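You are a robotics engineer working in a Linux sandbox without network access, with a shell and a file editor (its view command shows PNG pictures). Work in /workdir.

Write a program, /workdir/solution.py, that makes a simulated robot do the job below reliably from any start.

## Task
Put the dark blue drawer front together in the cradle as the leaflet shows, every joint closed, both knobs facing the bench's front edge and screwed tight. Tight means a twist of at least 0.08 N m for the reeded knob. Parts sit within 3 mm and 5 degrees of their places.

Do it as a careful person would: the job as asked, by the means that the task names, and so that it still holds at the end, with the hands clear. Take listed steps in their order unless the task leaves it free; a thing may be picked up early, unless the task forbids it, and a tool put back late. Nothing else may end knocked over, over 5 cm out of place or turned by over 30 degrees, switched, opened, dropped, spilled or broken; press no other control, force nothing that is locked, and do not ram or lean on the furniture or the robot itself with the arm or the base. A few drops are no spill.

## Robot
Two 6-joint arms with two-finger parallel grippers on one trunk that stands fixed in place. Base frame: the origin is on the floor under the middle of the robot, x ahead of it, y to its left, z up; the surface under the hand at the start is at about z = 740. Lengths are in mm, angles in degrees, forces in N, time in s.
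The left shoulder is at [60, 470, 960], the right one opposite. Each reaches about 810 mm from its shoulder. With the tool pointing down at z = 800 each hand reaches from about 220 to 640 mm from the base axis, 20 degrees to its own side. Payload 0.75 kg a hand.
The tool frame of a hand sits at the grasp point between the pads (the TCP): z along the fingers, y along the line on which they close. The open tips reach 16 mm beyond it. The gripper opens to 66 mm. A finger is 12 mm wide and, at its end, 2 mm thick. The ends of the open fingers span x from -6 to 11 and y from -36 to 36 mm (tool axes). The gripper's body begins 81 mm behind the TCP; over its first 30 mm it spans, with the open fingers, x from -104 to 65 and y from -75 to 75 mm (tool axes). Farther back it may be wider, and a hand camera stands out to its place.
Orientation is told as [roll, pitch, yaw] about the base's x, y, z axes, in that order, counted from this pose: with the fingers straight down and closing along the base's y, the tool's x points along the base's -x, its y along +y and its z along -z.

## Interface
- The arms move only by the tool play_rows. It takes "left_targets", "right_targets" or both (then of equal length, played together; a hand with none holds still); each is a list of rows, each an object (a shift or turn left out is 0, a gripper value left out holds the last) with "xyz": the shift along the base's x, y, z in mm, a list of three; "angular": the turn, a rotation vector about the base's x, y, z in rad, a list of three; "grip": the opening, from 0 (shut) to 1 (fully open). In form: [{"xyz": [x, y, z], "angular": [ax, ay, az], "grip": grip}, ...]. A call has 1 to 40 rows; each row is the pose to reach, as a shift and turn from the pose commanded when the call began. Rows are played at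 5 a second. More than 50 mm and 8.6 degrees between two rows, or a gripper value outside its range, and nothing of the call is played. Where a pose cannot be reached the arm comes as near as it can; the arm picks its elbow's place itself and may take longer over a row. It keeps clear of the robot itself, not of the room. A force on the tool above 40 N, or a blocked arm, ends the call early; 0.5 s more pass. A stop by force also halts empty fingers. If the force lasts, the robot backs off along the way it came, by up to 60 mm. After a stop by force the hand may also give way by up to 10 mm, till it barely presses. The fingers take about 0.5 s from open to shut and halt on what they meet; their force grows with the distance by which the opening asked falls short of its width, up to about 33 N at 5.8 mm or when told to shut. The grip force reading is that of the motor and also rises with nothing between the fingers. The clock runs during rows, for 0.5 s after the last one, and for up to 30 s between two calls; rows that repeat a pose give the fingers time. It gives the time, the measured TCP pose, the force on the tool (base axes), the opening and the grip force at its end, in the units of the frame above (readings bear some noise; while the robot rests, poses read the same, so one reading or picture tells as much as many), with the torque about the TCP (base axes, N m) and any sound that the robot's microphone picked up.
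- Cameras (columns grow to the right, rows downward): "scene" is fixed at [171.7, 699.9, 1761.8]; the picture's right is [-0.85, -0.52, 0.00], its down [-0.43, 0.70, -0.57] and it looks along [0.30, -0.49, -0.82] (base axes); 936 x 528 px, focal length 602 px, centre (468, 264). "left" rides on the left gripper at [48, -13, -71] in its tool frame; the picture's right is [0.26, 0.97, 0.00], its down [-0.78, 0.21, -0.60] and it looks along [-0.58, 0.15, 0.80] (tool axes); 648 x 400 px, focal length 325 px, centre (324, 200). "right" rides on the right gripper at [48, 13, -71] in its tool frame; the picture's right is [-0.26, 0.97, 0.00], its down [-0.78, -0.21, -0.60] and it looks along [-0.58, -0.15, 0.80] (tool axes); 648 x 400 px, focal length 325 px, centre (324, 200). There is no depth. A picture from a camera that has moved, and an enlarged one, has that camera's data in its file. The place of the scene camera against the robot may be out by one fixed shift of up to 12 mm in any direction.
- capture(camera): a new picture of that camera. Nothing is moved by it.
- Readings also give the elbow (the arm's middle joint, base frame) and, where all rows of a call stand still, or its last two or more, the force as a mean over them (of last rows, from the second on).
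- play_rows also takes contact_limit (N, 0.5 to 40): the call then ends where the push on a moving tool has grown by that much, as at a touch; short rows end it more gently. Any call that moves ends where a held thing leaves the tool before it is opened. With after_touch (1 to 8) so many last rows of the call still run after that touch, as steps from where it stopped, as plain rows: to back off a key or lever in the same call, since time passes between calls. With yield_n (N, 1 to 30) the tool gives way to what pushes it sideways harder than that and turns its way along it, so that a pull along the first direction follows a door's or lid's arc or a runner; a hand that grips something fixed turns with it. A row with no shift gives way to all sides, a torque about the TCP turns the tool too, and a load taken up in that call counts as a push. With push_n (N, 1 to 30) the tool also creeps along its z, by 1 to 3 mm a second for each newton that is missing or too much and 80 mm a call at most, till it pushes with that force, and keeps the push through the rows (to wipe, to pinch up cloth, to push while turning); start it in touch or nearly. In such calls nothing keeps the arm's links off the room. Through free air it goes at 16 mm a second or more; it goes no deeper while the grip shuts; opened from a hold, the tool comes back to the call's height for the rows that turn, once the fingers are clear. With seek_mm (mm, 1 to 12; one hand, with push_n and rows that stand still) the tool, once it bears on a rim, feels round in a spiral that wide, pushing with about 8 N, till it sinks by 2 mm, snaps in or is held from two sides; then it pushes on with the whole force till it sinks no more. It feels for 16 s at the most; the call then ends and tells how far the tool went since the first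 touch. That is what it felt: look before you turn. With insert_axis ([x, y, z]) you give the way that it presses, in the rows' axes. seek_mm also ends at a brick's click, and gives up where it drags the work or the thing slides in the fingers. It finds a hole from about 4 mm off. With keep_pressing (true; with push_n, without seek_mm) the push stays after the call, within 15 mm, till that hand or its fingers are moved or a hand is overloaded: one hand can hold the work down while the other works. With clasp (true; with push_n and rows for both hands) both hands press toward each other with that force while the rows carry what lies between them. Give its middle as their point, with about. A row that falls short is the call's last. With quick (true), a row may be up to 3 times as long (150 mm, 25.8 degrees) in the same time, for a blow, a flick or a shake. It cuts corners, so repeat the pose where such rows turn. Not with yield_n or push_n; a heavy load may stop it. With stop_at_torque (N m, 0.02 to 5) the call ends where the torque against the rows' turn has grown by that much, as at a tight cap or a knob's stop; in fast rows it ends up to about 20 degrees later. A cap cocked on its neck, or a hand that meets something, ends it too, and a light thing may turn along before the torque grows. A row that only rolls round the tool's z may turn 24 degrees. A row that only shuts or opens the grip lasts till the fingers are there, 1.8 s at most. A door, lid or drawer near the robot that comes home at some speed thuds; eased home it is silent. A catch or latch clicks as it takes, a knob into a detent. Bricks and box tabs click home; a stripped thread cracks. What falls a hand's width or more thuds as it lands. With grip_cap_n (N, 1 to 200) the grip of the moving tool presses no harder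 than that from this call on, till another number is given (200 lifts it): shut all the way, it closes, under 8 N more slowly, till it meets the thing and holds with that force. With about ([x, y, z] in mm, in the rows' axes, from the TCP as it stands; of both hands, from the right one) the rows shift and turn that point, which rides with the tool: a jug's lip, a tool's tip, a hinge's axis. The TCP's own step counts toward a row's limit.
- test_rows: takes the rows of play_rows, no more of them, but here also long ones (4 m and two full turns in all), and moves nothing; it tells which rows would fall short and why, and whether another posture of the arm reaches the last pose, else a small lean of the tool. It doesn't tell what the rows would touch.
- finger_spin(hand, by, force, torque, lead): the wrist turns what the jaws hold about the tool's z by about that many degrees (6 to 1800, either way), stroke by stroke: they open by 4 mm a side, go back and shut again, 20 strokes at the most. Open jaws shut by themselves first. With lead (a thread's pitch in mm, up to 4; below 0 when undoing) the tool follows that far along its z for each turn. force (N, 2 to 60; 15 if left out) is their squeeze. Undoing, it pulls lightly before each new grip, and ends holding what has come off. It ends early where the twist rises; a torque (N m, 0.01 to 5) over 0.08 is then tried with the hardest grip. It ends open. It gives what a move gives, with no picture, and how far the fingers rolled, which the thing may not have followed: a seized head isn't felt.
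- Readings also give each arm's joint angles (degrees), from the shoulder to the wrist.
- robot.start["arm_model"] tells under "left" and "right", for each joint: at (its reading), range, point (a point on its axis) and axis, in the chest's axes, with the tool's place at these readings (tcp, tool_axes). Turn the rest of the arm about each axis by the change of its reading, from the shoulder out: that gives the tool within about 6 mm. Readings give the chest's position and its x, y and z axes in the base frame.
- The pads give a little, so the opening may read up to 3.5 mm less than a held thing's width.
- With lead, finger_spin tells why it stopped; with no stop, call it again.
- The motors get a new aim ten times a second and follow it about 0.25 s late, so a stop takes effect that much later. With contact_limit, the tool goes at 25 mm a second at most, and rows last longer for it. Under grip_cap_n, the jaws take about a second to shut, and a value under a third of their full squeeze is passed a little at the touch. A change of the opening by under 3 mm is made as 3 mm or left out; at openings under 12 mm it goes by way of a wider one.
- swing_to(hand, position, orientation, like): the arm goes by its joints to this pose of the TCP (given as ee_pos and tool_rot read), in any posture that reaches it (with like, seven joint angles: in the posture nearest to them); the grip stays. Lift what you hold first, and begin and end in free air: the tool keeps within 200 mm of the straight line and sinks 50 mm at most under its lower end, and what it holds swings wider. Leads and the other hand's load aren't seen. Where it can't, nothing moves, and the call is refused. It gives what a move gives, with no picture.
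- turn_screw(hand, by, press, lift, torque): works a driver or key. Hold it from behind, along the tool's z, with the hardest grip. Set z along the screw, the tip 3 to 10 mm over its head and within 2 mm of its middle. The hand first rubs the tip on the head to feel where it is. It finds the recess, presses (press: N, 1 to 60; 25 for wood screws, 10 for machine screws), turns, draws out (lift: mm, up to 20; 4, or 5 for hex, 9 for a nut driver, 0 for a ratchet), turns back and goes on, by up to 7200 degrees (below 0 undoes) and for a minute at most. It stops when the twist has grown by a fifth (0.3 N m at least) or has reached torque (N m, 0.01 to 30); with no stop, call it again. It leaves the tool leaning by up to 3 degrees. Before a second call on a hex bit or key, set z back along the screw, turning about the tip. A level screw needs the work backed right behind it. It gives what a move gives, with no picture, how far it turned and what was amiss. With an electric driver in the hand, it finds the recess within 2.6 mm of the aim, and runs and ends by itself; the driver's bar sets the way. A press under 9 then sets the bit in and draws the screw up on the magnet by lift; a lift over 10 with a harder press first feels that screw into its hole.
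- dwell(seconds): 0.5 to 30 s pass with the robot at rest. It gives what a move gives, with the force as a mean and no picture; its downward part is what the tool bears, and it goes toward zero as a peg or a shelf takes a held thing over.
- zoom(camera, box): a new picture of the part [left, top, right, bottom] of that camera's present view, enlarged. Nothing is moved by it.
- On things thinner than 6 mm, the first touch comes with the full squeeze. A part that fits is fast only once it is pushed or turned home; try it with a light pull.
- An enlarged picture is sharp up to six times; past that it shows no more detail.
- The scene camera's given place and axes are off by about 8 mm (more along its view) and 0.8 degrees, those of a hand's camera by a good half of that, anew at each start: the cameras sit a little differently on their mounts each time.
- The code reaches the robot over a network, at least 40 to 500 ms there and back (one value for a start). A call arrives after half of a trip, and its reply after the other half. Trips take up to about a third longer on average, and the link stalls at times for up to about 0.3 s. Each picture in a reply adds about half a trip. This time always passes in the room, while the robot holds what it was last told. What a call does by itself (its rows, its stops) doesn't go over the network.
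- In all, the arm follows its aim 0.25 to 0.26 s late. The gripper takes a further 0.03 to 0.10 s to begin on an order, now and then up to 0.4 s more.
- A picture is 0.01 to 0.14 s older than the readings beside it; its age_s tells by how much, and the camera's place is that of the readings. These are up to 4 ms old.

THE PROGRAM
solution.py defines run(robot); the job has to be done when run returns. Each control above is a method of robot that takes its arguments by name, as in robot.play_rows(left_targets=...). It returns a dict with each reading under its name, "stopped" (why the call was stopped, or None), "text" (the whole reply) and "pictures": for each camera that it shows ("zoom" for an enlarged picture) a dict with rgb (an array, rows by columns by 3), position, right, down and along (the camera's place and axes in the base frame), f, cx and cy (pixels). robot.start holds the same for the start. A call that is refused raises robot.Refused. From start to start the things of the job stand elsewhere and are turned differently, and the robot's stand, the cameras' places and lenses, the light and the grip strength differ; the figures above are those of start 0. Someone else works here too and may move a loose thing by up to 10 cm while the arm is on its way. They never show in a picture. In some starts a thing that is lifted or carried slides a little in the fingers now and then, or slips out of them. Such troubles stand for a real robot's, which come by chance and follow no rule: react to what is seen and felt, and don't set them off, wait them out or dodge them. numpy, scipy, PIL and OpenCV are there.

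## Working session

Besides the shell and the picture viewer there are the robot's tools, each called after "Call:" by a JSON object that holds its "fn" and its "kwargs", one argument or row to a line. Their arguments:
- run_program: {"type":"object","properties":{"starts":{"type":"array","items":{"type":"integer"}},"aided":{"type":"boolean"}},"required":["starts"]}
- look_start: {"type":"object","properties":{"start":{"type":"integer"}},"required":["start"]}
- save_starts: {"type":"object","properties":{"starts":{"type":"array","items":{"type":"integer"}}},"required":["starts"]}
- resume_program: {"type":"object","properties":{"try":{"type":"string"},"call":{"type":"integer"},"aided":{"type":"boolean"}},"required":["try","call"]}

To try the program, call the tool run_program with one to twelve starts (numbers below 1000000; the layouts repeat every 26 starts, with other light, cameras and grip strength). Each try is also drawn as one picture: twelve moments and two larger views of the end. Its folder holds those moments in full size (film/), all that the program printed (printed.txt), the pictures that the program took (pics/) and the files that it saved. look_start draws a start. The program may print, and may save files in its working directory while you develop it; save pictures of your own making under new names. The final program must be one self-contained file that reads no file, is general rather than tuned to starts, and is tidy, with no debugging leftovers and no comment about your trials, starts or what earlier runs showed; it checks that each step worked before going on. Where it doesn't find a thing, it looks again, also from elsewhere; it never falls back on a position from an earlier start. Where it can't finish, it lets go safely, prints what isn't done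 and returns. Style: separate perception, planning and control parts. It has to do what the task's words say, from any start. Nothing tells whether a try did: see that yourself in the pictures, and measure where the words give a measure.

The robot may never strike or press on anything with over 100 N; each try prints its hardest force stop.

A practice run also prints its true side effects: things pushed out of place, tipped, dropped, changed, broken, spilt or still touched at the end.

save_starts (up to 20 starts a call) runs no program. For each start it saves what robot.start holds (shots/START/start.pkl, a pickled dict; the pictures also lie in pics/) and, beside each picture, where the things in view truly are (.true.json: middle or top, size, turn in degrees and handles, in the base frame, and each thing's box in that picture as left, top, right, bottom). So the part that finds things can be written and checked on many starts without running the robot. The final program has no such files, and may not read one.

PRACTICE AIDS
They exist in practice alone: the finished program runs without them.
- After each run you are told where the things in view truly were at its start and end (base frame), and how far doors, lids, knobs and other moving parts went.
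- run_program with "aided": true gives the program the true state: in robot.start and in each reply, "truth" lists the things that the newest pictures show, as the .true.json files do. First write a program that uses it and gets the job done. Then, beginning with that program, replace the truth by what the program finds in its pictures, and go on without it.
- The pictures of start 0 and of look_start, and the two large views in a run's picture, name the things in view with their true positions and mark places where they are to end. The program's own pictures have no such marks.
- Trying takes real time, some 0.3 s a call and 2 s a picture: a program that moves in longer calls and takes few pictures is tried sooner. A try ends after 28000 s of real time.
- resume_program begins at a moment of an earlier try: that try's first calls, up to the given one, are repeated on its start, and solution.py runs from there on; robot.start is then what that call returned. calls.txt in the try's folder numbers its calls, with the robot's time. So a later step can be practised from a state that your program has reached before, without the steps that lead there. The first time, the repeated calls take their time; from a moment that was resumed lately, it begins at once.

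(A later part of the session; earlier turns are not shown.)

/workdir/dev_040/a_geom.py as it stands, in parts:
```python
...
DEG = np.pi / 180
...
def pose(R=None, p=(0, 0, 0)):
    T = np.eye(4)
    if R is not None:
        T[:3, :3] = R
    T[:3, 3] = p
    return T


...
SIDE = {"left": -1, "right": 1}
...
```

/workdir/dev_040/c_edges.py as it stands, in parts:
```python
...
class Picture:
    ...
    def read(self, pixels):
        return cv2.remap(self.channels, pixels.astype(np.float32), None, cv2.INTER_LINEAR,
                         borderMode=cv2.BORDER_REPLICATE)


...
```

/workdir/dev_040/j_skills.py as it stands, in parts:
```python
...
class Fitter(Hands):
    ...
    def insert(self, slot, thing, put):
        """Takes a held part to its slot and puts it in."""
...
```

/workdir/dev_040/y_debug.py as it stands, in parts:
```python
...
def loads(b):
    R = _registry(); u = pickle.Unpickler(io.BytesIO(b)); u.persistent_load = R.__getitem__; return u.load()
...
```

```bash
cd /workdir && cat > exp/t5.py <<'EOF'
import sys; sys.path.insert(0,'/workdir/exp')
from off import *
for d in sorted(glob.glob('runs/040_start*'))+sorted(glob.glob('runs/039_start*')):
    fs=sorted(glob.glob(d+'/state*.pkl')); o=[]
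    for f in [fs[0],fs[len(fs)//3],fs[2*len(fs)//3],fs[-1]]:
        job=loads(open(f,'rb').read()); S=job.scene
        c=S.pose(S.cradle)[:3,3]; cx=472 if c[0]<497 else 522
        l,r=(S.belief.values[h][10:] for h in SIDE)
        o.append('c%+3.0f,%4.0f L%+3.0f%+3.0f%+3.0f R%+3.0f%+3.0f%+3.0f'%(c[0]-cx,c[1],*l,*r))
    print(d[5:],' | '.join(o))
print()
for f in sorted(glob.glob('runs/040_start305/state*.pkl'))[:10]:
    job=loads(open(f,'rb').read()); S=job.scene
    print(f[-20:],S.pose(S.cradle)[:3,3],*(np.r_[S.belief.values[h][:10]/DEG,S.belief.values[h][10:]].round(1) for h in SIDE))
EOF
python3 exp/t5.py; sed -n 185,290p dev/a_geom.py
```

```text
040_start286 c +2,  89 L +0 -4 +1 R -1 +2 +2 | c +4,  87 L +2 -7 +1 R +5 +0 +5 | c +3,  89 L -2 -8 -3 R +3 -1 +1 | c +2,  91 L +0 -4 +2 R +5 -0 +1
040_start288 c +3, -12 L +1 -3 +3 R -3 +3 +1 | c +2, -10 L -1 -1 +0 R -3 +3 +0 | c +0,  -9 L -1 +1 +2 R -4 +3 +2 | c +1,  -8 L -1 +2 +2 R -3 +2 +3
040_start290 c -2, -62 L -2 +1 +0 R -1 -1 +6 | c -5, -62 L -9 -0 -1 R +0 -0 -2 | c -2, -61 L -8 +0 +0 R +3 -5 -0 | c -3, -62 L -7 +0 +1 R +3 -5 -1
040_start293 c -3,  41 L -0 -3 +2 R -0 +3 +4 | c -3,  41 L +3 -1 +1 R -1 +5 +2 | c -1,  40 L +5 -2 +2 R +2 +3 +2 | c -1,  40 L +5 -2 +2 R +2 +3 +1
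040_start295 c +4, 137 L -2 -0 +2 R +2 +0 +5 | c +1, 137 L -8 -0 +1 R +2 -2 +3 | c +1, 139 L-10 -1 +3 R +1 -0 +1 | c -2, 138 L-11 +1 +3 R -0 -0 +2
040_start297 c +0,  96 L +0 -1 +4 R -3 +2 +1 | c -1,  92 L +0 -4 +1 R -4 -3 +2 | c -0,  92 L +1 -2 +1 R -4 -2 +0 | c +0,  92 L +1 -3 +1 R -4 -4 +1
040_start299 c -1,-106 L -2 +2 -0 R -1 -2 +1 | c +0,-105 L -4 +2 +0 R +2 -3 -2 | c +0,-104 L -5 +3 -0 R +2 -4 -0 | c +0,-104 L -4 +3 -1 R +2 -3 -0
040_start300 c +5,  89 L -1 -2 +3 R -2 +4 +0 | c +5,  85 L +3 -0 +2 R -8 +3 -0 | c +2,  85 L +4 -0 +3 R-12 +1 -0 | c +3,  85 L +3 -0 +1 R-12 +1 -0
040_start301 c -1,  90 L -2 +1 +3 R +1 +0 +5 | c -0,  85 L +1 -0 +4 R -0 -1 -0 | c -1,  87 L +0 +1 +4 R -1 -1 -0 | c -1,  87 L +0 +1 +4 R -1 -2 +1
040_start302 c +3,  91 L -3 -1 -0 R -0 +2 +3 | c +7,  88 L +2 -3 +2 R +4 +2 +1 | c +6,  91 L +1 -1 +2 R +4 +2 +4 | c +6,  91 L +1 -0 +2 R +4 +2 +5
040_start304 c -0,  95 L -3 -1 +1 R -0 +1 +4 | c -3,  90 L -3 -3 +1 R -2 -2 +3 | c -4,  90 L -5 -3 +2 R -2 -2 +2 | c -4,  90 L -5 -2 +2 R -3 -3 +4
040_start305 c -1,  91 L +0 +0 +4 R -2 +1 +2 | c-16,  97 L-19 +3 +2 R -8 +1 +1 | c-16,  97 L-20 +2 +2 R -9 +2 -1 | c-16,  97 L-20 +2 +2 R -9 +2 -1
039_start235 c +4,  89 L -2 +1 +2 R +1 -1 +3 | c +5,  90 L -2 +1 +0 R +5 +0 -3 | c +6,  90 L -1 +1 -0 R +7 -1 -2 | c +6,  90 L -1 +0 -0 R +7 -2 -1
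039_start258 c +1,  94 L -0 +1 +1 R -2 -2 +3 | c -2,  96 L -3 +2 +1 R -1 -2 +2 | c -1,  97 L -2 +3 +2 R +1 -2 +2 | c -1,  97 L -2 +3 +2 R +1 -3 +3
039_start259 c -1,  90 L -3 -4 +1 R -2 +3 -1 | c -6,  93 L -8 -3 +1 R -2 +3 +2 | c -3,  90 L -5 -3 -0 R -2 +2 +3 | c -3,  91 L -5 -4 +0 R -2 +0 +4
039_start261 c +3,  91 L -5 +1 +2 R -1 -1 +0 | c +0,  91 L -6 +1 +0 R +1 -0 -3 | c +1,  92 L -6 +2 -0 R +1 +0 -2 | c +1,  92 L -6 +2 -0 R +0 -0 -1
039_start263 c +4,  88 L -2 -2 +3 R +1 +0 +3 | c +2,  88 L -3 -2 +1 R +1 -1 -1 | c +1,  91 L -5 +0 +1 R +3 +1 -2 | c +0,  90 L -4 -1 +1 R +2 -2 -0
039_start265 c +6,  90 L +3 +1 +2 R -0 -1 +0 | c +4,  90 L +3 +2 +2 R +1 -2 +2 | c +2,  90 L +2 +0 +1 R +0 -2 -4 | c +2,  88 L -0 -1 -0 R -1 -5 +0
039_start266 c +8, 139 L -3 +2 +1 R +1 -2 -0 | c +8, 140 L -4 +3 +1 R +5 -3 +3 | c +9, 140 L -3 +3 +1 R +5 -2 +2 | c +8, 140 L -4 +3 +1 R +5 -4 +3
039_start268 c -2, -59 L -0 -4 -1 R +0 +1 +3 | c -2, -58 L +2 -2 +2 R +1 +4 +1 | c -2, -59 L +2 -3 +3 R +2 +3 +1 | c -2, -59 L +2 -2 +3 R +2 +3 +1
039_start270 c +2,  -6 L +3 +1 +4 R -4 -1 -0 | c +2,  -9 L +5 -2 +1 R -2 -5 -1 | c +2,  -9 L +5 -1 +3 R -2 -6 -1 | c +2,  -9 L +6 -1 +2 R -1 -5 -1
039_start272 c +2, -12 L -1 -2 +4 R -5 -3 +3 | c +2, -11 L -2 -1 +3 R -6 -2 +1 | c +2, -10 L -2 +0 +2 R -6 -3 +0 | c +1, -11 L -2 +1 +2 R -5 -3 +0
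039_start275 c +0,  90 L -2 +1 +1 R -0 +1 +6 | c -3,  87 L -3 +0 +2 R -3 -1 -0 | c -5,  84 L -3 -2 +3 R -6 -2 -1 | c -3,  85 L -4 -2 +4 R -5 -2 -1
039_start277 c +1,  93 L +1 +0 +1 R -1 +0 +2 | c -1,  97 L +2 +7 -1 R -2 +6 -1 | c -1,  96 L +2 +7 -2 R -3 +6 -3 | c -2,  97 L +1 +7 -4 R -2 +6 -2

state0016_t44.70.pkl [471.09  91.21 740.  ] [-0.6  0.3  0.1  1.4  0.6 -1.9 -0.  -0.   0.   0.3  0.2  0.5  3.5] [ 0.2  0.7 -0.3 -1.  -0.5  1.5 -0.  -0.1 -0.1 -0.1 -2.3  1.   2.5]
tate0058_t101.00.pkl [459.03  90.66 739.99] [ -0.7   0.2   0.1   1.4   0.6  -1.9   0.   -0.   -0.1   0.2 -12.2  -0.7   3.3] [ 1.1 -0.6 -1.4 -0.8 -1.3  2.2  0.1  0.8  0.6 -0.5 -7.1  0.6  6.4]
tate0103_t170.30.pkl [457.19  92.2  739.97] [ -1.    0.5  -0.2   1.5   0.7  -2.2   0.   -0.    0.1   0.4 -15.9  -0.5   3.5] [ 1.1 -0.5 -1.7 -0.8 -1.2  2.2  0.1  0.8  0.6 -0.4 -8.5  0.4  5.3]
tate0162_t267.00.pkl [457.13  93.86 739.97] [ -1.    0.4  -0.2   1.5   0.8  -2.1   0.   -0.    0.3   0.  -16.7   0.8   2.7] [ 1.1 -0.6 -1.6 -0.7 -1.2  1.8  0.1  0.7  0.2 -0.  -8.   0.3  2.7]
tate0207_t338.20.pkl [457.49  95.85 739.99] [ -1.2   0.3  -0.3   1.5   0.8  -2.1   0.   -0.    0.2   0.1 -18.3   1.    2.1] [ 1.3 -0.3 -1.3 -0.8 -1.1  1.8  0.1  0.6  0.6 -0.4 -6.6  0.8  2.9]
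tate0255_t420.50.pkl [456.14  97.04 739.98] [ -1.2   0.3  -0.2   1.5   0.8  -2.1   0.   -0.    0.1   0.2 -19.4   2.7   2. ] [ 1.3 -0.3 -1.  -1.  -1.1  2.   0.   0.5  0.1 -0.3 -8.1  1.3  1.4]
tate0313_t507.00.pkl [456.14  97.19 739.98] [ -1.2   0.3  -0.3   1.5   0.8  -2.1   0.   -0.    0.1   0.1 -19.6   2.8   2.1] [ 1.2 -0.5 -0.7 -1.  -1.1  2.1  0.   0.4  0.  -0.3 -8.1  1.6  1.1]
tate0384_t608.50.pkl [455.67  97.76 739.98] [ -1.3   0.4  -0.3   1.4   0.8  -2.1  -0.   -0.    0.    0.1 -20.3   3.3   2.1] [ 1.3 -0.5 -0.6 -1.1 -1.1  2.   0.   0.3 -0.2 -0.2 -8.2  1.8  0.4]
tate0423_t682.40.pkl [456.12  96.71 739.99] [ -1.2   0.4  -0.4   1.5   0.8  -2.2  -0.   -0.    0.    0.2 -20.    2.1   2.4] [ 1.2 -0.7 -0.4 -1.1 -1.   2.   0.   0.3 -0.2 -0.3 -8.5  1.6 -0.8]
tate0429_t694.80.pkl [456.09  96.67 739.99] [ -1.2   0.4  -0.4   1.5   0.8  -2.2   0.   -0.    0.    0.2 -20.    2.1   2.3] [ 1.2 -0.7 -0.3 -1.2 -1.   2.   0.   0.3 -0.1 -0.3 -8.5  1.7 -1. ]
# ======================================================================================
# Models: the robot
# ======================================================================================

SIDE = {"left": -1, "right": 1}
UPPER_ARM, ELBOW_OFFSET, FOREARM, HAND_LENGTH = 305.85, 11.23 * DEG, 300.0, 199.7
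TOOL_DOWN = np.diag([-1.0, 1.0, -1.0])
FULL_OPENING, HARDEST_GRIP = 66.0, 200


def other(hand):
    return "left" if hand == "right" else "right"


def shoulder(hand):
    return np.array([60.0, -470.0 * SIDE[hand], 960.0])


class Posture:
    """An arm at the joint angles q: its elbow, wrist, tool pose and joint axes."""

    def __init__(self, hand, q):
        s = SIDE[hand]
        heading = rot_z(s * q[0])
        upper = heading @ rot_y(q[1] + ELBOW_OFFSET)
        fore = heading @ rot_y(q[1] + q[2])
        rolled = fore @ rot_z(s * q[3])
        tool = rolled @ rot_y(q[4]) @ rot_z(s * q[5])
        self.hand, self.q, self.shoulder = hand, q, shoulder(hand)
        self.elbow = self.shoulder + UPPER_ARM * upper[:, 2]
        self.wrist = self.elbow + FOREARM * fore[:, 2]
        self.tool = pose(tool, self.wrist + HAND_LENGTH * tool[:, 2])
        self.upper_frame, self.fore_frame = pose(upper, self.shoulder), pose(rolled, self.elbow)
        self.axes = np.array([s * EZ, heading[:, 1], heading[:, 1], s * fore[:, 2], rolled[:, 1], s * tool[:, 2]])
        self.pivots = np.array([self.shoulder, self.shoulder, self.elbow, self.wrist, self.wrist, self.wrist])

    def twists(self):
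        return np.hstack([self.axes, cross(self.pivots, self.axes)]).T

    def weight_torques(self, load=0.0, load_at=(0, 0, 0)):
        """What the arm's weight and a load (kg, at a point in tool axes) ask of each joint, in N m."""
        masses = ((0.8, (self.shoulder + self.elbow) / 2, 2),
                  (0.75, 0.45 * self.elbow + 0.55 * self.wrist, 3),
                  (0.75, apply(self.tool, (-8, 0, -120)), 6),
                  (load, apply(self.tool, load_at), 6))
        torques = np.zeros(6)
        for mass, centre, joints in masses:
            torques[:joints] -= 9.81e-3 * mass * cross(self.axes, centre - self.pivots)[:joints, 2]
        return torques


def joint_angles(hand, tool):
    """The joint angles for a tool pose, elbow up and wrist unflipped; None if it is too far."""
    s = SIDE[hand]
    w = tool[:3, 3] - HAND_LENGTH * tool[:3, 2] - shoulder(hand)
    d = np.sqrt(w @ w)
    if not 60 < d < UPPER_ARM + FOREARM - 0.01:
        return None
    heading = np.arctan2(w[1], w[0])
    lift = (np.arctan2(np.hypot(w[0], w[1]), w[2]) - ELBOW_OFFSET
            - np.arccos((UPPER_ARM ** 2 + d * d - FOREARM ** 2) / (2 * UPPER_ARM * d)))
    bend = np.arccos((d * d - UPPER_ARM ** 2 - FOREARM ** 2) / (2 * UPPER_ARM * FOREARM)) + ELBOW_OFFSET
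    M = (rot_z(heading) @ rot_y(lift + bend)).T @ tool[:3, :3]
    return np.array([s * heading, lift, bend, s * np.arctan2(M[1, 2], M[0, 2]),
                     np.arccos(min(1.0, max(-1.0, M[2, 2]))), s * np.arctan2(M[2, 1], -M[2, 0])])


def tool_reading(reply, hand):
    roll, pitch, yaw = np.array(reply[hand + "_tool_rot"]) * DEG
    return pose(rot_z(yaw) @ rot_y(pitch) @ rot_x(roll) @ TOOL_DOWN, reply[hand + "_ee_pos"])


def camera_reading(picture):
    return pose(axes_from(picture["along"], picture["down"]), picture["position"])


def nominal_mount(hand):
    """Where the hand's camera should sit in tool axes."""
    s = SIDE[hand]
    return pose(axes_from((-0.5761, -0.1529 * s, 0.803), (-0.7761, -0.206 * s, -0.596)), (47.8, 13.0 * s, -71.0))
```

```bash
cd /workdir && ls dev && wc -l dev/*.py && cat b.sh && cat exp/t4.py && cat exp/t5.py
```

```text
a_geom.py
b_parts.py
c_edges.py
d_belief.py
e_search.py
f_scene.py
g_plan.py
h_drive.py
i_hands.py
j_skills.py
k_job.py
y_debug.py
z_run.py
   265 dev/a_geom.py
   129 dev/b_parts.py
   192 dev/c_edges.py
   303 dev/d_belief.py
   194 dev/e_search.py
   530 dev/f_scene.py
   695 dev/g_plan.py
   160 dev/h_drive.py
   246 dev/i_hands.py
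   428 dev/j_skills.py
   207 dev/k_job.py
   191 dev/y_debug.py
     8 dev/z_run.py
  3548 total
#!/bin/bash
cat "$@" > /workdir/solution.py
import sys; sys.path.insert(0,'/workdir/exp')
from off import *
def probe(f,title='left knob',verbose=True):
    job=loads(open(f,'rb').read()); S=job.scene
    slot=next(s for s in job.slots if s.title==title); space=job.space(); cradle=S.pose(S.cradle)
    panel=slot.base.nominal(cradle)
    planner=Planner(space.with_thing(slot.base.thing,panel),slot.thing)
    print(f,'cradle',cradle[:3,3],'leaflet',None if job.leaflet is None else job.leaflet[:3,3],{h:job.arm(h).shift for h in SIDE})
    for hand,grasp in itertools.product(SIDE,SCREWING_GRASPS):
        T=panel@slot.raised(THREAD/2)
        arm=planner.arms[hand].holding(grasp.opening); o=[]
        for tool in grasp.approach(T):
            a=arm.reaching(tool,np.pi)
            o.append('none' if a is None else '%s %s'%((a.q/DEG).round(),planner.space.with_thing(slot.thing,T).clearance(a)[:2].round(1)))
        print(hand,bool(planner.reach(hand,grasp,T,8*DEG)),*o)
probe('runs/040_start305/state0423_t682.40.pkl')
import sys; sys.path.insert(0,'/workdir/exp')
from off import *
for d in sorted(glob.glob('runs/040_start*'))+sorted(glob.glob('runs/039_start*')):
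    fs=sorted(glob.glob(d+'/state*.pkl')); o=[]
    for f in [fs[0],fs[len(fs)//3],fs[2*len(fs)//3],fs[-1]]:
        job=loads(open(f,'rb').read()); S=job.scene
        c=S.pose(S.cradle)[:3,3]; cx=472 if c[0]<497 else 522
        l,r=(S.belief.values[h][10:] for h in SIDE)
        o.append('c%+3.0f,%4.0f L%+3.0f%+3.0f%+3.0f R%+3.0f%+3.0f%+3.0f'%(c[0]-cx,c[1],*l,*r))
    print(d[5:],' | '.join(o))
print()
for f in sorted(glob.glob('runs/040_start305/state*.pkl'))[:10]:
    job=loads(open(f,'rb').read()); S=job.scene
    print(f[-20:],S.pose(S.cradle)[:3,3],*(np.r_[S.belief.values[h][:10]/DEG,S.belief.values[h][10:]].round(1) for h in SIDE))
```

```bash
cd /workdir && cat dev/g_plan.py
```

```text
# ======================================================================================
# Planning: keeping clear of things
# ======================================================================================

USUAL_LOW = np.array([-95, -52, 30, -163, 18, -165]) * DEG
USUAL_HIGH = np.array([97, 62, 165, 163, 108, 165]) * DEG
STRETCH = np.array([6, 6, 3, 6, 6, 6]) * DEG
LEVERS = np.array([750, 750, 550, 330, 350, 200])
AT_WORK, IN_TRANSIT = np.array([7.0, 0.4, -1.0, 0.0]), np.array([25.0, 18.0, 15.0, 55.0])
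RANDOM = np.random.default_rng(0)


def strain(q):
    """A cost that grows from 0 to 1 for each joint that nears an end of its usual range."""
    return (np.clip(1 - np.minimum(q - USUAL_LOW, USUAL_HIGH - q) / (22 * DEG), 0, 1) ** 2).sum()


def exposure(points):
    """A cost for holding a part so that, if it slips out, it falls far, off the bench or out of reach."""
    x, _, z = points.mean(0)
    overhang = BENCH_FRONT + 40 - points[:, 0].min()
    return max(abs(x - 460) - 100, 0) / 40 + max(z - 870, 0) / 150 + max(overhang, 0) / 80


def joint_path(start, waypoints, stride):
    """Joint angles for rows that pass some waypoints, with about `stride` mm between them."""
    path = []
    for end in waypoints:
        count = int(np.linalg.norm((end - start) * LEVERS) / stride) + 1
        path += [start + (end - start) * k / count for k in range(1, count + 1)] + [end]
        start = end
    return path


def block_distances(points, blocks):
    """The distance of each point from the nearest of some blocks (axes, centres and half sizes)."""
    axes, centres, halves = blocks
    beyond = np.abs((points - centres[:, None]) @ axes) - halves[:, None]
    outside = np.maximum(beyond, 0)
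    return (np.sqrt(np.einsum("bpk,bpk->bp", outside, outside)) + np.minimum(beyond.max(2), 0)).min(0)


def stacked(placed):
    """The blocks of some (pose, blocks) pairs as three arrays."""
    rows = [(T[:3, :3], apply(T, centre), half) for T, blocks in placed for centre, half in blocks]
    return [np.array(column) for column in zip(*rows)]


class Arm:
    """An arm at true joint angles q, with its opening and the kind of thing that it holds at `hold`."""

    LINKS = np.array([(1 - t, t, 0) for t in (0.4, 0.6, 0.8, 1)]
                     + [(0, 1 - t, t) for t in (0.17, 0.33, 0.5, 0.67, 0.83)])
    LINK_RADIUS, SHOULDER_RADIUS, LEAST_REACH = 48.0, 125.0, 70.0

    def __init__(self, hand, q, shift, opening, kind=None, hold=None):
        self.hand, self.q, self.shift, self.opening, self.kind, self.hold = hand, q, shift, opening, kind, hold
        self.posture = Posture(hand, q)
        self.tool = shifted(self.posture.tool, shift)

    def at(self, q):
        return Arm(self.hand, q, self.shift, self.opening, self.kind, self.hold)

    def reaching(self, tool, slack=0.0):
        """The arm with its tool at this pose, or None if that is out of its usual range."""
        q = joint_angles(self.hand, shifted(tool, -self.shift))
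        if q is None or (q < USUAL_LOW - slack).any() or (q > USUAL_HIGH + slack).any():
            return None
        return self.at(q)

    def holding(self, opening, kind=None, hold=None):
        return Arm(self.hand, self.q, self.shift, opening, kind, hold)

    def balls(self):
        """Centres and radii that cover the links, the hand, the fingers and the load, and where these start."""
        joints = np.array([self.posture.shoulder, self.posture.elbow, self.posture.wrist]) + self.shift
        spheres = HAND_SPHERES[self.hand]
        local = [spheres[:, :3]] + [probes + side * self.opening / 2 * EY for side, probes in FINGER_PROBES.items()]
        centres = np.vstack([self.LINKS @ joints, apply(self.tool, np.vstack(local))])
        starts = [0, len(self.LINKS) + len(spheres), len(centres)]
        load = apply(self.tool @ self.hold, self.kind.probes) if self.kind else [1e4 * (EX + EZ)]
        centres = np.vstack([centres, load])
        radii = np.zeros(len(centres))
        radii[:starts[1]] = np.r_[np.full(len(self.LINKS), self.LINK_RADIUS), spheres[:, 3]]
        return centres, radii, starts

    def from_itself(self):
        """How far the hand and its load are from the robot's own body, and the wrist from being over the shoulder."""
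        (centres, radii, starts), posture, links = self.balls, self.posture, len(self.LINKS)
        outer = np.r_[starts[1] - 4:starts[1], starts[2]:len(centres)]
        from_links = (cdist(centres[outer], centres[:links - 1]).min(1) - radii[outer]).min() - self.LINK_RADIUS
        from_shoulder = np.linalg.norm(centres - posture.shoulder, axis=1) - self.SHOULDER_RADIUS
        from_trunk = np.minimum(from_shoulder, centres[:, 0])
        reach = (posture.wrist - posture.shoulder) @ cross(posture.axes[1], EZ)
        return min(from_links, (from_trunk - radii)[links:].min(), reach - self.LEAST_REACH)

    def from_arm(self, arm):
        """The distance of each of this arm's balls from another arm and its load."""
        centres, radii, starts = arm.balls
        distances = (cdist(self.balls[0], centres[:starts[2]]) - np.maximum(radii[:starts[2]], 4)).min(1)
        distances[:self.balls[2][1]] -= 6
        if arm.kind:
            load = stacked([(arm.tool @ arm.hold, arm.kind.blocks)])
            distances = np.minimum(distances, block_distances(self.balls[0], load))
        return distances


class Room:
    """What stands still round the work: the robot's stand, the bench with its ends, and the leaflet."""

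    YS = np.arange(-1000.0, 1001, 20)
    FLOOR = [PLATFORM, (np.array([BENCH_FRONT + 500, 0, BENCH_Z - 50]), np.array([500, 1500, 50]))]

    def __init__(self, middle, leaflet=None, used=None):
        """Where the leaflet isn't known, the bench counts as free only as far back as the points `used` lie on it."""
        self.middle, self.margins = middle, 2
        self.back = np.full(len(self.YS), 520.0 if leaflet is None else 790.0)
        self.placed = [(np.eye(4), self.FLOOR)] + [(leaflet, LEAFLET.blocks)] * (leaflet is not None)
        if leaflet is None and used is not None:
            aside = np.maximum(np.abs(self.YS[:, None] - used[:, 1]) - 60, 0)
            self.back = np.maximum((used[:, 0] + 15 - 0.5 * aside).max(1), np.median(used[:, 0]) + 60)

    def widen(self):
        """Gives up half of the margin that is kept from the leaflet, or from where it may be; twice at most."""
        if self.margins:
            self.margins, self.back = self.margins - 1, self.back + 10
            self.placed[1:] = [(T @ pose(None, 10 * EX), blocks) for T, blocks in self.placed[1:]]

    def within(self, points):
        """How far some points are from the ends and the back of the free space."""
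        x, y, z = points.T
        behind = 0.9 * (np.interp(y, self.YS, self.back) - x) + 0.45 * (z - BENCH_Z)
        return np.minimum(760 - np.abs(y - self.middle), np.maximum(behind, z - 1030))


class Workspace:
    """What the arms must keep clear of: the room, the things and each other."""

    def __init__(self, things, arms, room):
        """things maps each thing that isn't held to its pose."""
        self.things, self.arms, self.room = things, arms, room
        self.blocks = stacked(room.placed + [(T, thing.kind.blocks) for thing, T in things.items()])

    def with_thing(self, thing, T=None):
        """The same with a thing put elsewhere, or taken away."""
        things = {t: P for t, P in {**self.things, thing: T}.items() if P is not None}
        return Workspace(things, self.arms, self.room)

    def with_arms(self, *arms):
        return Workspace(self.things, arms, self.room)

    def clearance(self, arm):
        """The free distance round an arm's body, its fingers and its load, and how far over the bench the load is."""
        centres, radii, starts = arm.balls
        free = np.minimum(block_distances(centres, self.blocks), self.room.within(centres))
        for near in self.arms:
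            if near.hand != arm.hand:
                free = np.minimum(free, arm.from_arm(near))
        clear = np.minimum.reduceat(free - radii, starts)
        clear[0] = min(clear[0], arm.from_itself() + 10)
        return np.r_[clear, centres[starts[2]:, 0].mean() - BENCH_FRONT if arm.kind else np.inf]

    def along(self, arm, tools, need, slack=0.0):
        """The arm at each of some tool poses and its least clearance; None if one is out of reach or too tight."""
        arms = []
        for tool in tools:
            there = arm.reaching(tool, slack)
            if there is None or arms and np.abs(there.q - arms[-1].q).max() > 2:
                return None
            arms.append(there)
        least = np.full(4, np.inf)
        for step in arms:
            least = np.minimum(least, self.clearance(step))
            if (least < need).any():
                return None
        return arms, least

    def stroke(self, arm):
        """The angles of the last joint between which the hand can roll freely, in the clockwise order."""
        ends, need = [], min(18, self.clearance(arm)[0] - 1)
        for step in np.array([-1, 1]) * SIDE[arm.hand] * 6 * DEG:
            q = arm.q
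            while abs(q[5] + step) < 168 * DEG and self.clearance(arm.at(q + step * np.eye(6)[5]))[0] > need:
                q = q + step * np.eye(6)[5]
            ends.append(q[5])
        return ends

    def _share_free(self, arm, start, end, need):
        """The share of a straight move of the joints that is free."""
        length, done, safe = np.abs(end - start) @ LEVERS + 1e-6, 0.0, 0.0
        while True:
            spare = (self.clearance(arm.at(start + done * (end - start))) - need).min()
            if spare < 0:
                return safe
            if done == 1:
                return 1.0
            safe, done = done, min(1.0, done + max(1.5 * spare, 20) / length)

    def route(self, arm, goal):
        """Joint angles that lead the arm to the goal by free straight moves, or None."""
        need = np.minimum(IN_TRANSIT, np.minimum(self.clearance(arm), self.clearance(arm.at(goal))) - 2)
        if self._share_free(arm, arm.q, goal, need) == 1:
            return [goal]
        routes = itertools.takewhile(bool, (self._detour(arm, goal, need) for _ in range(5 if arm.kind else 2)))
        return min(routes, key=lambda route: self._risk(arm, route), default=None)

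    @staticmethod
    def _risk(arm, route):
        """A cost for a route's length, the more so where the load is exposed."""
        steps = [arm.at(q) for q in joint_path(arm.q, route, 50)]
        return sum(1 + exposure(apply(step.tool @ arm.hold, arm.kind.probes)) if arm.kind else 1 for step in steps)

    def _detour(self, arm, goal, need):
        """A way round what is in between, found by growing a random tree from each end."""
        trees = [[[arm.q]], [[goal]]]
        for count in range(600):
            width = min(0.15 + count / 150, 1) * np.array([0.6, 0.6, 0.6, 1.2, 0.7, 1.5])
            target = arm.q + RANDOM.random() * (goal - arm.q) + width * (RANDOM.normal(size=6) - (0, 0.6, 0.3, 0, 0, 0))
            target, paths = np.clip(target, USUAL_LOW, USUAL_HIGH), {}
            for k in (count % 2, 1 - count % 2):
                path = min(trees[k], key=lambda nodes: np.abs(nodes[-1] - target) @ LEVERS)
                share = self._share_free(arm, path[-1], target, need)
                if share < 1:
                    share *= 0.8
                target = path[-1] + share * (target - path[-1])
                paths[k] = path + [target]
                if share > 0.05:
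                    trees[k].append(paths[k])
            if share == 1:
                return self._shortened(arm, paths[0] + paths[1][-2::-1], need)[1:]
        return None

    def _shortened(self, arm, path, need):
        for _ in range(4):
            k = 1
            while k < len(path) - 1:
                before, after = path[k - 1], path[k + 1]
                eased = (path[k] + (before + after) / 2) / 2
                if self._share_free(arm, before, after, need) == 1:
                    del path[k]
                    continue
                if self._share_free(arm, before, eased, need) == self._share_free(arm, eased, after, need) == 1:
                    path[k] = eased
                k += 1
        return path


# ======================================================================================
# Planning: grasps
# ======================================================================================


class Grasp:
    """A way to hold a part: the tool's pose in the part's axes, the way in, the part's width there and a cost."""

    squared = None

    def __init__(self, tool, into, width, cost, planned=True):
        self.tool, self.hold, self.into, self.width, self.cost = tool, inverse(tool), into, width, cost
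        self.opening, self.planned = min(width + 18, FULL_OPENING), planned

    @property
    def swivels(self):
        """Whether this is a hold on a panel's stud, round which the panel turns easily."""
        return self.width < 6

    def measured(self, hold):
        """The same grasp with the part where it truly sits in the hand."""
        return Grasp(inverse(hold), self.into, self.width, self.cost, False)

    def turned(self, turn):
        """The grasp that a turn of the part's axes makes of this one."""
        return Grasp(turn @ self.tool, turn[:3, :3] @ self.into, self.width, self.cost, self.planned)

    def discredit(self):
        """Notes that the grasp has missed, so that others are tried first."""
        (self.squared or self).cost += 1

    def askew(self, angle):
        """This grasp with the pads at an angle to the part; as they shut, it becomes the grasp `squared`."""
        spot = self.tool @ PAD_SPOT
        grasp = self.turned(spot @ pose(rot_x(angle)) @ inverse(spot))
        grasp.squared, grasp.cost = self, self.cost + 1 + 4 * abs(angle)
        return grasp

    def approach(self, T):
        """The tool's poses on a part at T, and on the way out from there.

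        A level way out from a stud or knob that points level soon bends up, along the panel's face.
        """
        way = -T[:3, :3] @ unit(self.into + self.tool[:3, 2])
        level = abs(way[2]) < 0.15 and abs(T[2, 0]) < 0.15 and self.width < 45 and abs(self.into[0]) > 0.5
        return [shifted(T @ self.tool, by) for by in (0, 20 * way, 22 * way + 45 * EZ if level else 48 * way)]


def pinches(centre, into, closing, room, width, leans, cost=0.0, off_axis=3.5):
    """Grasps on a spot, with fingertips that go `room` beyond it, leaning about the line on which they close."""
    grasps = []
    for flip, lean in itertools.product((-1, 1), {sign * lean * DEG for lean in leans for sign in (-1, 1)}):
        R = rotation(lean * closing) @ axes_from(into, flip * closing)
        beyond = min((room - 5 * abs(np.sin(lean))) / np.cos(lean), 14)
        grasps.append(Grasp(pose(R, centre - R @ (off_axis, 0, 16 - beyond)), into, width, cost + 0.8 * lean ** 2))
< truncated lines 306-433 >
...__init__(self, cost, arm, grasp, **details):
        self.cost, self.arm, self.grasp = cost, arm, grasp
        self.__dict__.update(details)


def cheapest(options):
    return min((option for option in options if option), key=lambda option: option.cost, default=None)


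def effort(arms, clear):
    """The cost of some postures and of their least clearance."""
    return max(strain(arm.q) for arm in arms) + 1.5 * np.exp(-(clear[0] - AT_WORK[0]) / 12)


class Planner:
    """Chooses hands, grasps and meeting places for one part that is to go into one slot."""

    def __init__(self, space, thing, slot=None, avoid=()):
        self.space, self.arms = space.with_arms(*avoid).with_thing(thing), {arm.hand: arm for arm in space.arms}
        self.thing, self.slot, self.grasps, self.start = thing, slot, GRASPS[thing.family], space.things.get(thing)

    def reach(self, hand, grasp, T, slack=0.0):
        """Going in to the part at T with open fingers, or out again. Fingers that have held it are clear of it."""
        arm, tools = self.arms[hand].holding(grasp.opening), grasp.approach(T)
        if not arm.reaching(tools[0], slack):
            return None
        space = self.space.with_thing(self.thing, T) if grasp.planned else self.space
        going = space.along(arm, tools, AT_WORK, slack)
        return going and Option(grasp.cost + effort(*going), going[0][-1], grasp, at=going[0][0])

    def pick(self, hand, grasp, T, slack=0.0):
        """Taking the part from where it rests at T."""
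        option = self.reach(hand, grasp, T, slack)
        lifting = option and self.space.along(option.at.holding(grasp.width, self.thing.kind, grasp.hold),
                                              [shifted(T @ grasp.tool, 45 * EZ)], AT_WORK, slack)
        if not lifting:
            return None
        option.cost += max(strain(lifting[0][0].q) - strain(option.at.q), 0)
        return option

    def put(self, hand, grasp, slack=0.0):
        """The best way to bring the part home in this grasp; `turn` is the symmetry that it uses."""
        slot, options = self.slot, []
        if slot.kind is KNOB and grasp.tool[0, 2] < np.cos(28 * DEG):
            return None
        arm, base = self.arms[hand].holding(grasp.width, slot.kind, grasp.hold), self.space.things[slot.base.thing]
        poses = [slot.offset, slot.staging(), slot.raised(slot.depth / 2), slot.raised(slot.depth + 12)]
        poses += [slot.offset @ pose(rot_x(roll)) for roll in slot.rolls]
        for turn in slot.kind.symmetries:
            tools = [base @ T @ turn @ grasp.tool for T in poses]
            going = self.space.along(arm, tools, AT_WORK - (0, 0, np.inf, 0), slack)
            leaving = going and self.reach(hand, grasp, base @ poses[-1 if slot.kind is KNOB else 0] @ turn, slack)
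            if leaving:
                options.append(Option(max(effort(*going), leaving.cost - grasp.cost), going[0][1], grasp, turn=turn))
        return cheapest(options)

    def puts(self):
        """The ways to bring the part home, by hand and grasp; stretched if there are no others."""
        for slack in (0, STRETCH / 2) if self.slot else ():
            options = list(filter(None, (self.put(hand, grasp, slack) for hand in SIDE for grasp in self.grasps)))
            if options:
                return {(option.arm.hand, option.grasp): option for option in options}
        return {}

    def picks(self, stretching=True):
        """The ways to take the part from where it is, cheapest first; stretched or askew if there are no others."""
        options = [self.pick(hand, grasp, self.start) for hand in SIDE for grasp in self.grasps]
        if stretching and not any(options):
            options = [self.pick(hand, grasp.askew(angle * DEG), self.start, STRETCH)
                       for hand in SIDE for grasp in self.grasps for angle in (0, -7, 7, -14, 14)]
        return sorted(filter(None, options), key=lambda option: option.cost)

    def direct(self, picks):
        """The best of some picks after which the same hand can put the part home."""
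        return cheapest(Option(pick.cost + self.puts[key].cost, pick.arm, pick.grasp) for pick in picks
                        if (key := (pick.arm.hand, pick.grasp.squared or pick.grasp)) in self.puts)

    def best_pick(self):
        """The pick that leads home best: directly, through the other hand, or else by way of the bench."""
        picks = self.picks()
        options = [self.direct(picks)]
        if not options[0] or options[0].cost > 2:
            for hand in SIDE:
                for pick in [pick for pick in picks if pick.arm.hand == hand][:8]:
                    meeting = self.handover(pick.arm, pick.grasp.squared or pick.grasp, 200)
                    if meeting:
                        options.append(Option(0.5 + pick.cost + meeting.cost, pick.arm, pick.grasp))
        return cheapest(options) or cheapest(Option(pick.cost + 6, pick.arm, pick.grasp) for pick in picks)

    def handover(self, arm, grasp, tries=1200):
        """Where the part, held by an arm in this grasp, can pass to the other hand in a grasp that leads home.

        A knob that only this hand can put home passes all the same, to be laid down the right way up.
        """
        hand, kind, meetings = arm.hand, self.thing.kind, []
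        takers = [put for (taker, _), put in self.puts.items() if taker != hand]
        if not takers and kind is KNOB:
            takers = self.puts.values()
        takers = sorted((put for put in takers if not put.grasp.swivels and self._compatible(hand, grasp, put.grasp)),
                        key=lambda put: put.cost + put.grasp.cost)[:10]
        giver, taker = arm.holding(grasp.width, kind, grasp.hold), self.arms[other(hand)]
        for _ in range(tries * bool(takers)):
            R = axes_from(RANDOM.normal((0.3, 0.7 * SIDE[hand], -0.5), 0.4), RANDOM.normal(size=3))
            T = pose(R @ grasp.hold[:3, :3], RANDOM.uniform((335, -110, 860), (470, 110, 1060)))
            first = giver.reaching(T @ grasp.tool)
            over_front = max(T[0, 3] + 80 - self.space.things[self.slot.base.thing][0, 3], 0)
            risk = 0.6 * exposure(apply(T, kind.probes)) + over_front / 100
            for put in takers if first else ():
                second = taker.reaching(T @ put.grasp.tool)
                if second:
                    ways = np.abs(first.q - arm.q) + np.abs(second.q - put.arm.q) * (put.arm.hand != hand)
                    cost = put.cost + put.grasp.cost + strain(first.q) + strain(second.q) + risk + ways @ LEVERS / 3000
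                    meetings.append(Option(cost, first, put.grasp, pose=T))
        for meeting in sorted(meetings, key=lambda option: option.cost)[:60]:
            T, taking = meeting.pose, meeting.grasp
            if (self.space.clearance(meeting.arm) < IN_TRANSIT + 5).any():
                continue
            space = self.space.with_arms(meeting.arm)
            coming = space.along(taker.holding(taking.opening), taking.approach(T), AT_WORK + (3, 4, 0, 0))
            holder = coming and coming[0][0].holding(taking.width)
            if coming and self.space.with_arms(holder).along(giver.holding(grasp.opening), grasp.approach(T), AT_WORK):
                return meeting
        return None

    def _compatible(self, hand, grasp, taking):
        """Whether two hands can be on the part in these grasps at once."""
        def points(hand, grasp):
            tips = [probes + side * grasp.opening / 2 * EY for side, probes in FINGER_PROBES.items()]
            balls = np.vstack([HAND_SPHERES[hand] + (0, 0, 0, 7)] + [np.c_[tip, np.full(len(tip), 7)] for tip in tips])
            return apply(grasp.tool, balls[:, :3]), balls[:, 3]

        (a, ra), (b, rb) = points(hand, grasp), points(other(hand), taking)
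        return (cdist(a, b) - ra[:, None] - rb).min() > 3

    def regrasp(self):
        """A hold on the part, which stands in its slot, in which it can be brought home."""
        options = []
        for (hand, _), put in self.puts.items():
            option = self.reach(hand, put.grasp.turned(put.turn), self.start, 4 * DEG)
            options.append(option and Option(option.cost + put.cost, option.arm, option.grasp))
        return cheapest(options)

    def resting_place(self, hand, grasp, is_bare):
        """Where to lay the part down so that it is out of the way and easy to take.

        If there is no such place, it may go closer to others, and be set down on an edge, more and more aslant.
        """
        kind, options = self.thing.kind, []
        others = [column[len(Room.FLOOR):] for column in self.space.blocks]
        for count in range(30000):
            careless = count > 14000
            if careless and options or sum(option.cost < 1.6 + len(options) / 40 for option in options) >= 4:
                break
            slant = max(count - 20000, 0) / 10000 * RANDOM.uniform(-0.7, 0.7, 3) * (1, 1, 0)
            attitude = rotation(slant) @ kind.rests[count % len(kind.rests)]
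            place = RANDOM.uniform((BENCH_FRONT + 25, -560, 0), (640, 560, 8 * careless))
            T = pose(rot_z(RANDOM.uniform(-np.pi, np.pi)) @ attitude,
                     place + (0, self.space.room.middle, BENCH_Z - (kind.shape.points @ attitude[2]).min()))
            points = apply(T, kind.probes)
            if not is_bare(points) or block_distances(points, others).min() < (8 if careless else 22):
                continue
            down = self.pick(hand, grasp, T, 8 * DEG * careless)
            if down:
                options.append(Option(down.cost + self.onward_cost(T) + abs(place[1]) / 800, down.arm, grasp, pose=T))
        return cheapest(options)

    def onward_cost(self, T):
        """What it costs to go on with the part from where it rests at T: home if that can be, or else a step nearer."""
        picks = filter(None, (self.pick(*key, T) for key in self.puts or itertools.product(SIDE, self.grasps)))
        onward = (self.direct if self.slot else cheapest)(picks)
        if onward:
            return onward.cost
        ways = {tuple(grasp.into) for _, grasp in self.puts}
        grasps = [grasp for grasp in self.grasps if tuple(grasp.into) in ways]
        return 5 if any(self.pick(hand, grasp, T) for hand in SIDE for grasp in grasps) else 7


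def rail_hold(space, rail, cradle, hand, y, avoid=()):
    """How a hand can take hold of the rail in the top slot, near a given y and with reach left to lean it back."""
    planner, leant = Planner(space, rail.thing, None, avoid), shifted(rail.nominal(cradle), (LEAN_BACK + 2) * EX)
    options = [option for grasp in STEADYING_GRASPS if (option := planner.reach(hand, grasp, planner.start))]
    for option in options:
        reaches = option.at.reaching(leant @ option.grasp.tool, STRETCH)
        option.cost += abs(option.at.tool[1, 3] - y) / 150 + 2 * (not reaches)
    return cheapest(options)


def screwing(space, slot, rail, cradle):
    """How to screw a slot's knob tight: an option for the hand that turns it, and one for the other on the top rail."""
    panel = slot.base.nominal(cradle)
    planner, turners = Planner(space.with_thing(slot.base.thing, panel), slot.thing), []
    for hand, grasp in itertools.product(SIDE, SCREWING_GRASPS):
        option = planner.reach(hand, grasp, panel @ slot.raised(THREAD / 2), 8 * DEG)
        if option:
            start, end = planner.space.stroke(option.at)
            option.cost += 3 - abs(end - start) + 0.3 * abs(option.at.q[5] - (start + end) / 2)
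            option.sweep = [option.at.at(np.r_[option.at.q[:5], roll]) for roll in np.linspace(start, end, 7)]
            turners.append(option)
    plans = []
    for turner in filter(None, (cheapest(option for option in turners if option.arm.hand == hand) for hand in SIDE)):
        holder = rail_hold(space, rail, cradle, other(turner.arm.hand), turner.at.tool[1, 3] + 30,
                           turner.sweep + [turner.arm])
        plans.append((turner.cost + (holder.cost if holder else 6), turner, holder))
    return min(plans, key=lambda plan: plan[0])[1:] if plans else (None, None)


def built(space, slots, cradle):
    """The workspace as it will be when some more slots are filled."""
    for slot in slots:
        if not slot.thing:
            space = space.with_thing(Thing(slot.title, slot.family, slot.kind), slot.nominal(cradle))
    return space


def shut_in(space, thing, slots, cradle):
    """Whether a loose part lies where some slots are, or would be hard to take once they are filled."""
    T = space.things[thing]
    places = stacked([(shifted(slot.nominal(cradle), lift * EZ), slot.kind.blocks)
                      for slot in slots for lift in (0, 30)])
    if block_distances(apply(T, thing.kind.probes), places).min() < 8:
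        return True
    later = cheapest(Planner(built(space, slots, cradle), thing).picks(stretching=False))
    if later and later.cost < 1.5:
        return False
    now = cheapest(Planner(space, thing).picks())
    return bool(now) and (not later or later.cost > now.cost + 0.5)


def obstacles(space, thing):
    """The loose parts without which a part could be taken."""
    T = space.things[thing]
    return [part for part, there in space.things.items() if part is not thing and not part.placed
            and gap(there, T)[0] < 320 and Planner(space.with_thing(part), thing).picks()]


def viewpoint(space, arm, mount, points, hidden, facing=None, across=None, nearest=130, suits=None):
    """A posture from which the arm's camera sees some points.

    hidden(arm, eye) tells the share of them that is hidden. The camera stands within 50 degrees of the
    direction `facing`, and rather at a right angle to the direction `across`; `suits` can rule directions out.
    """
    centre, options = points.mean(0), []
    aim = rot_x(-12 * DEG)
    for _ in range(2500):
        direction, distance = unit(RANDOM.normal(size=3)), nearest * RANDOM.uniform(1, 1.8) ** 2
        direction[2] = abs(direction[2])
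        if facing is not None:
            direction = unit(facing + 0.75 * direction)
        camera = pose(axes_from(-direction, RANDOM.normal(size=3)) @ aim, centre + distance * direction)
        there = (not suits or suits(direction)) and arm.reaching(camera @ inverse(mount))
        if there:
            cost = distance / 200 + strain(there.q) + np.abs(there.q - arm.q) @ LEVERS / 2500
            cost += direction[2] ** 2 + (0 if across is None else 1.5 * (direction @ across) ** 2)
            options.append(Option(cost, there, None, eye=camera[:3, 3]))
    best = None
    for option in sorted(options, key=lambda option: option.cost):
        if best and option.cost > best.cost:
            break
        if (space.clearance(option.arm) > IN_TRANSIT + 3).all():
            option.cost += 4 * hidden(option.arm, option.eye)
            best = cheapest([best, option])
    return best and best.arm
```

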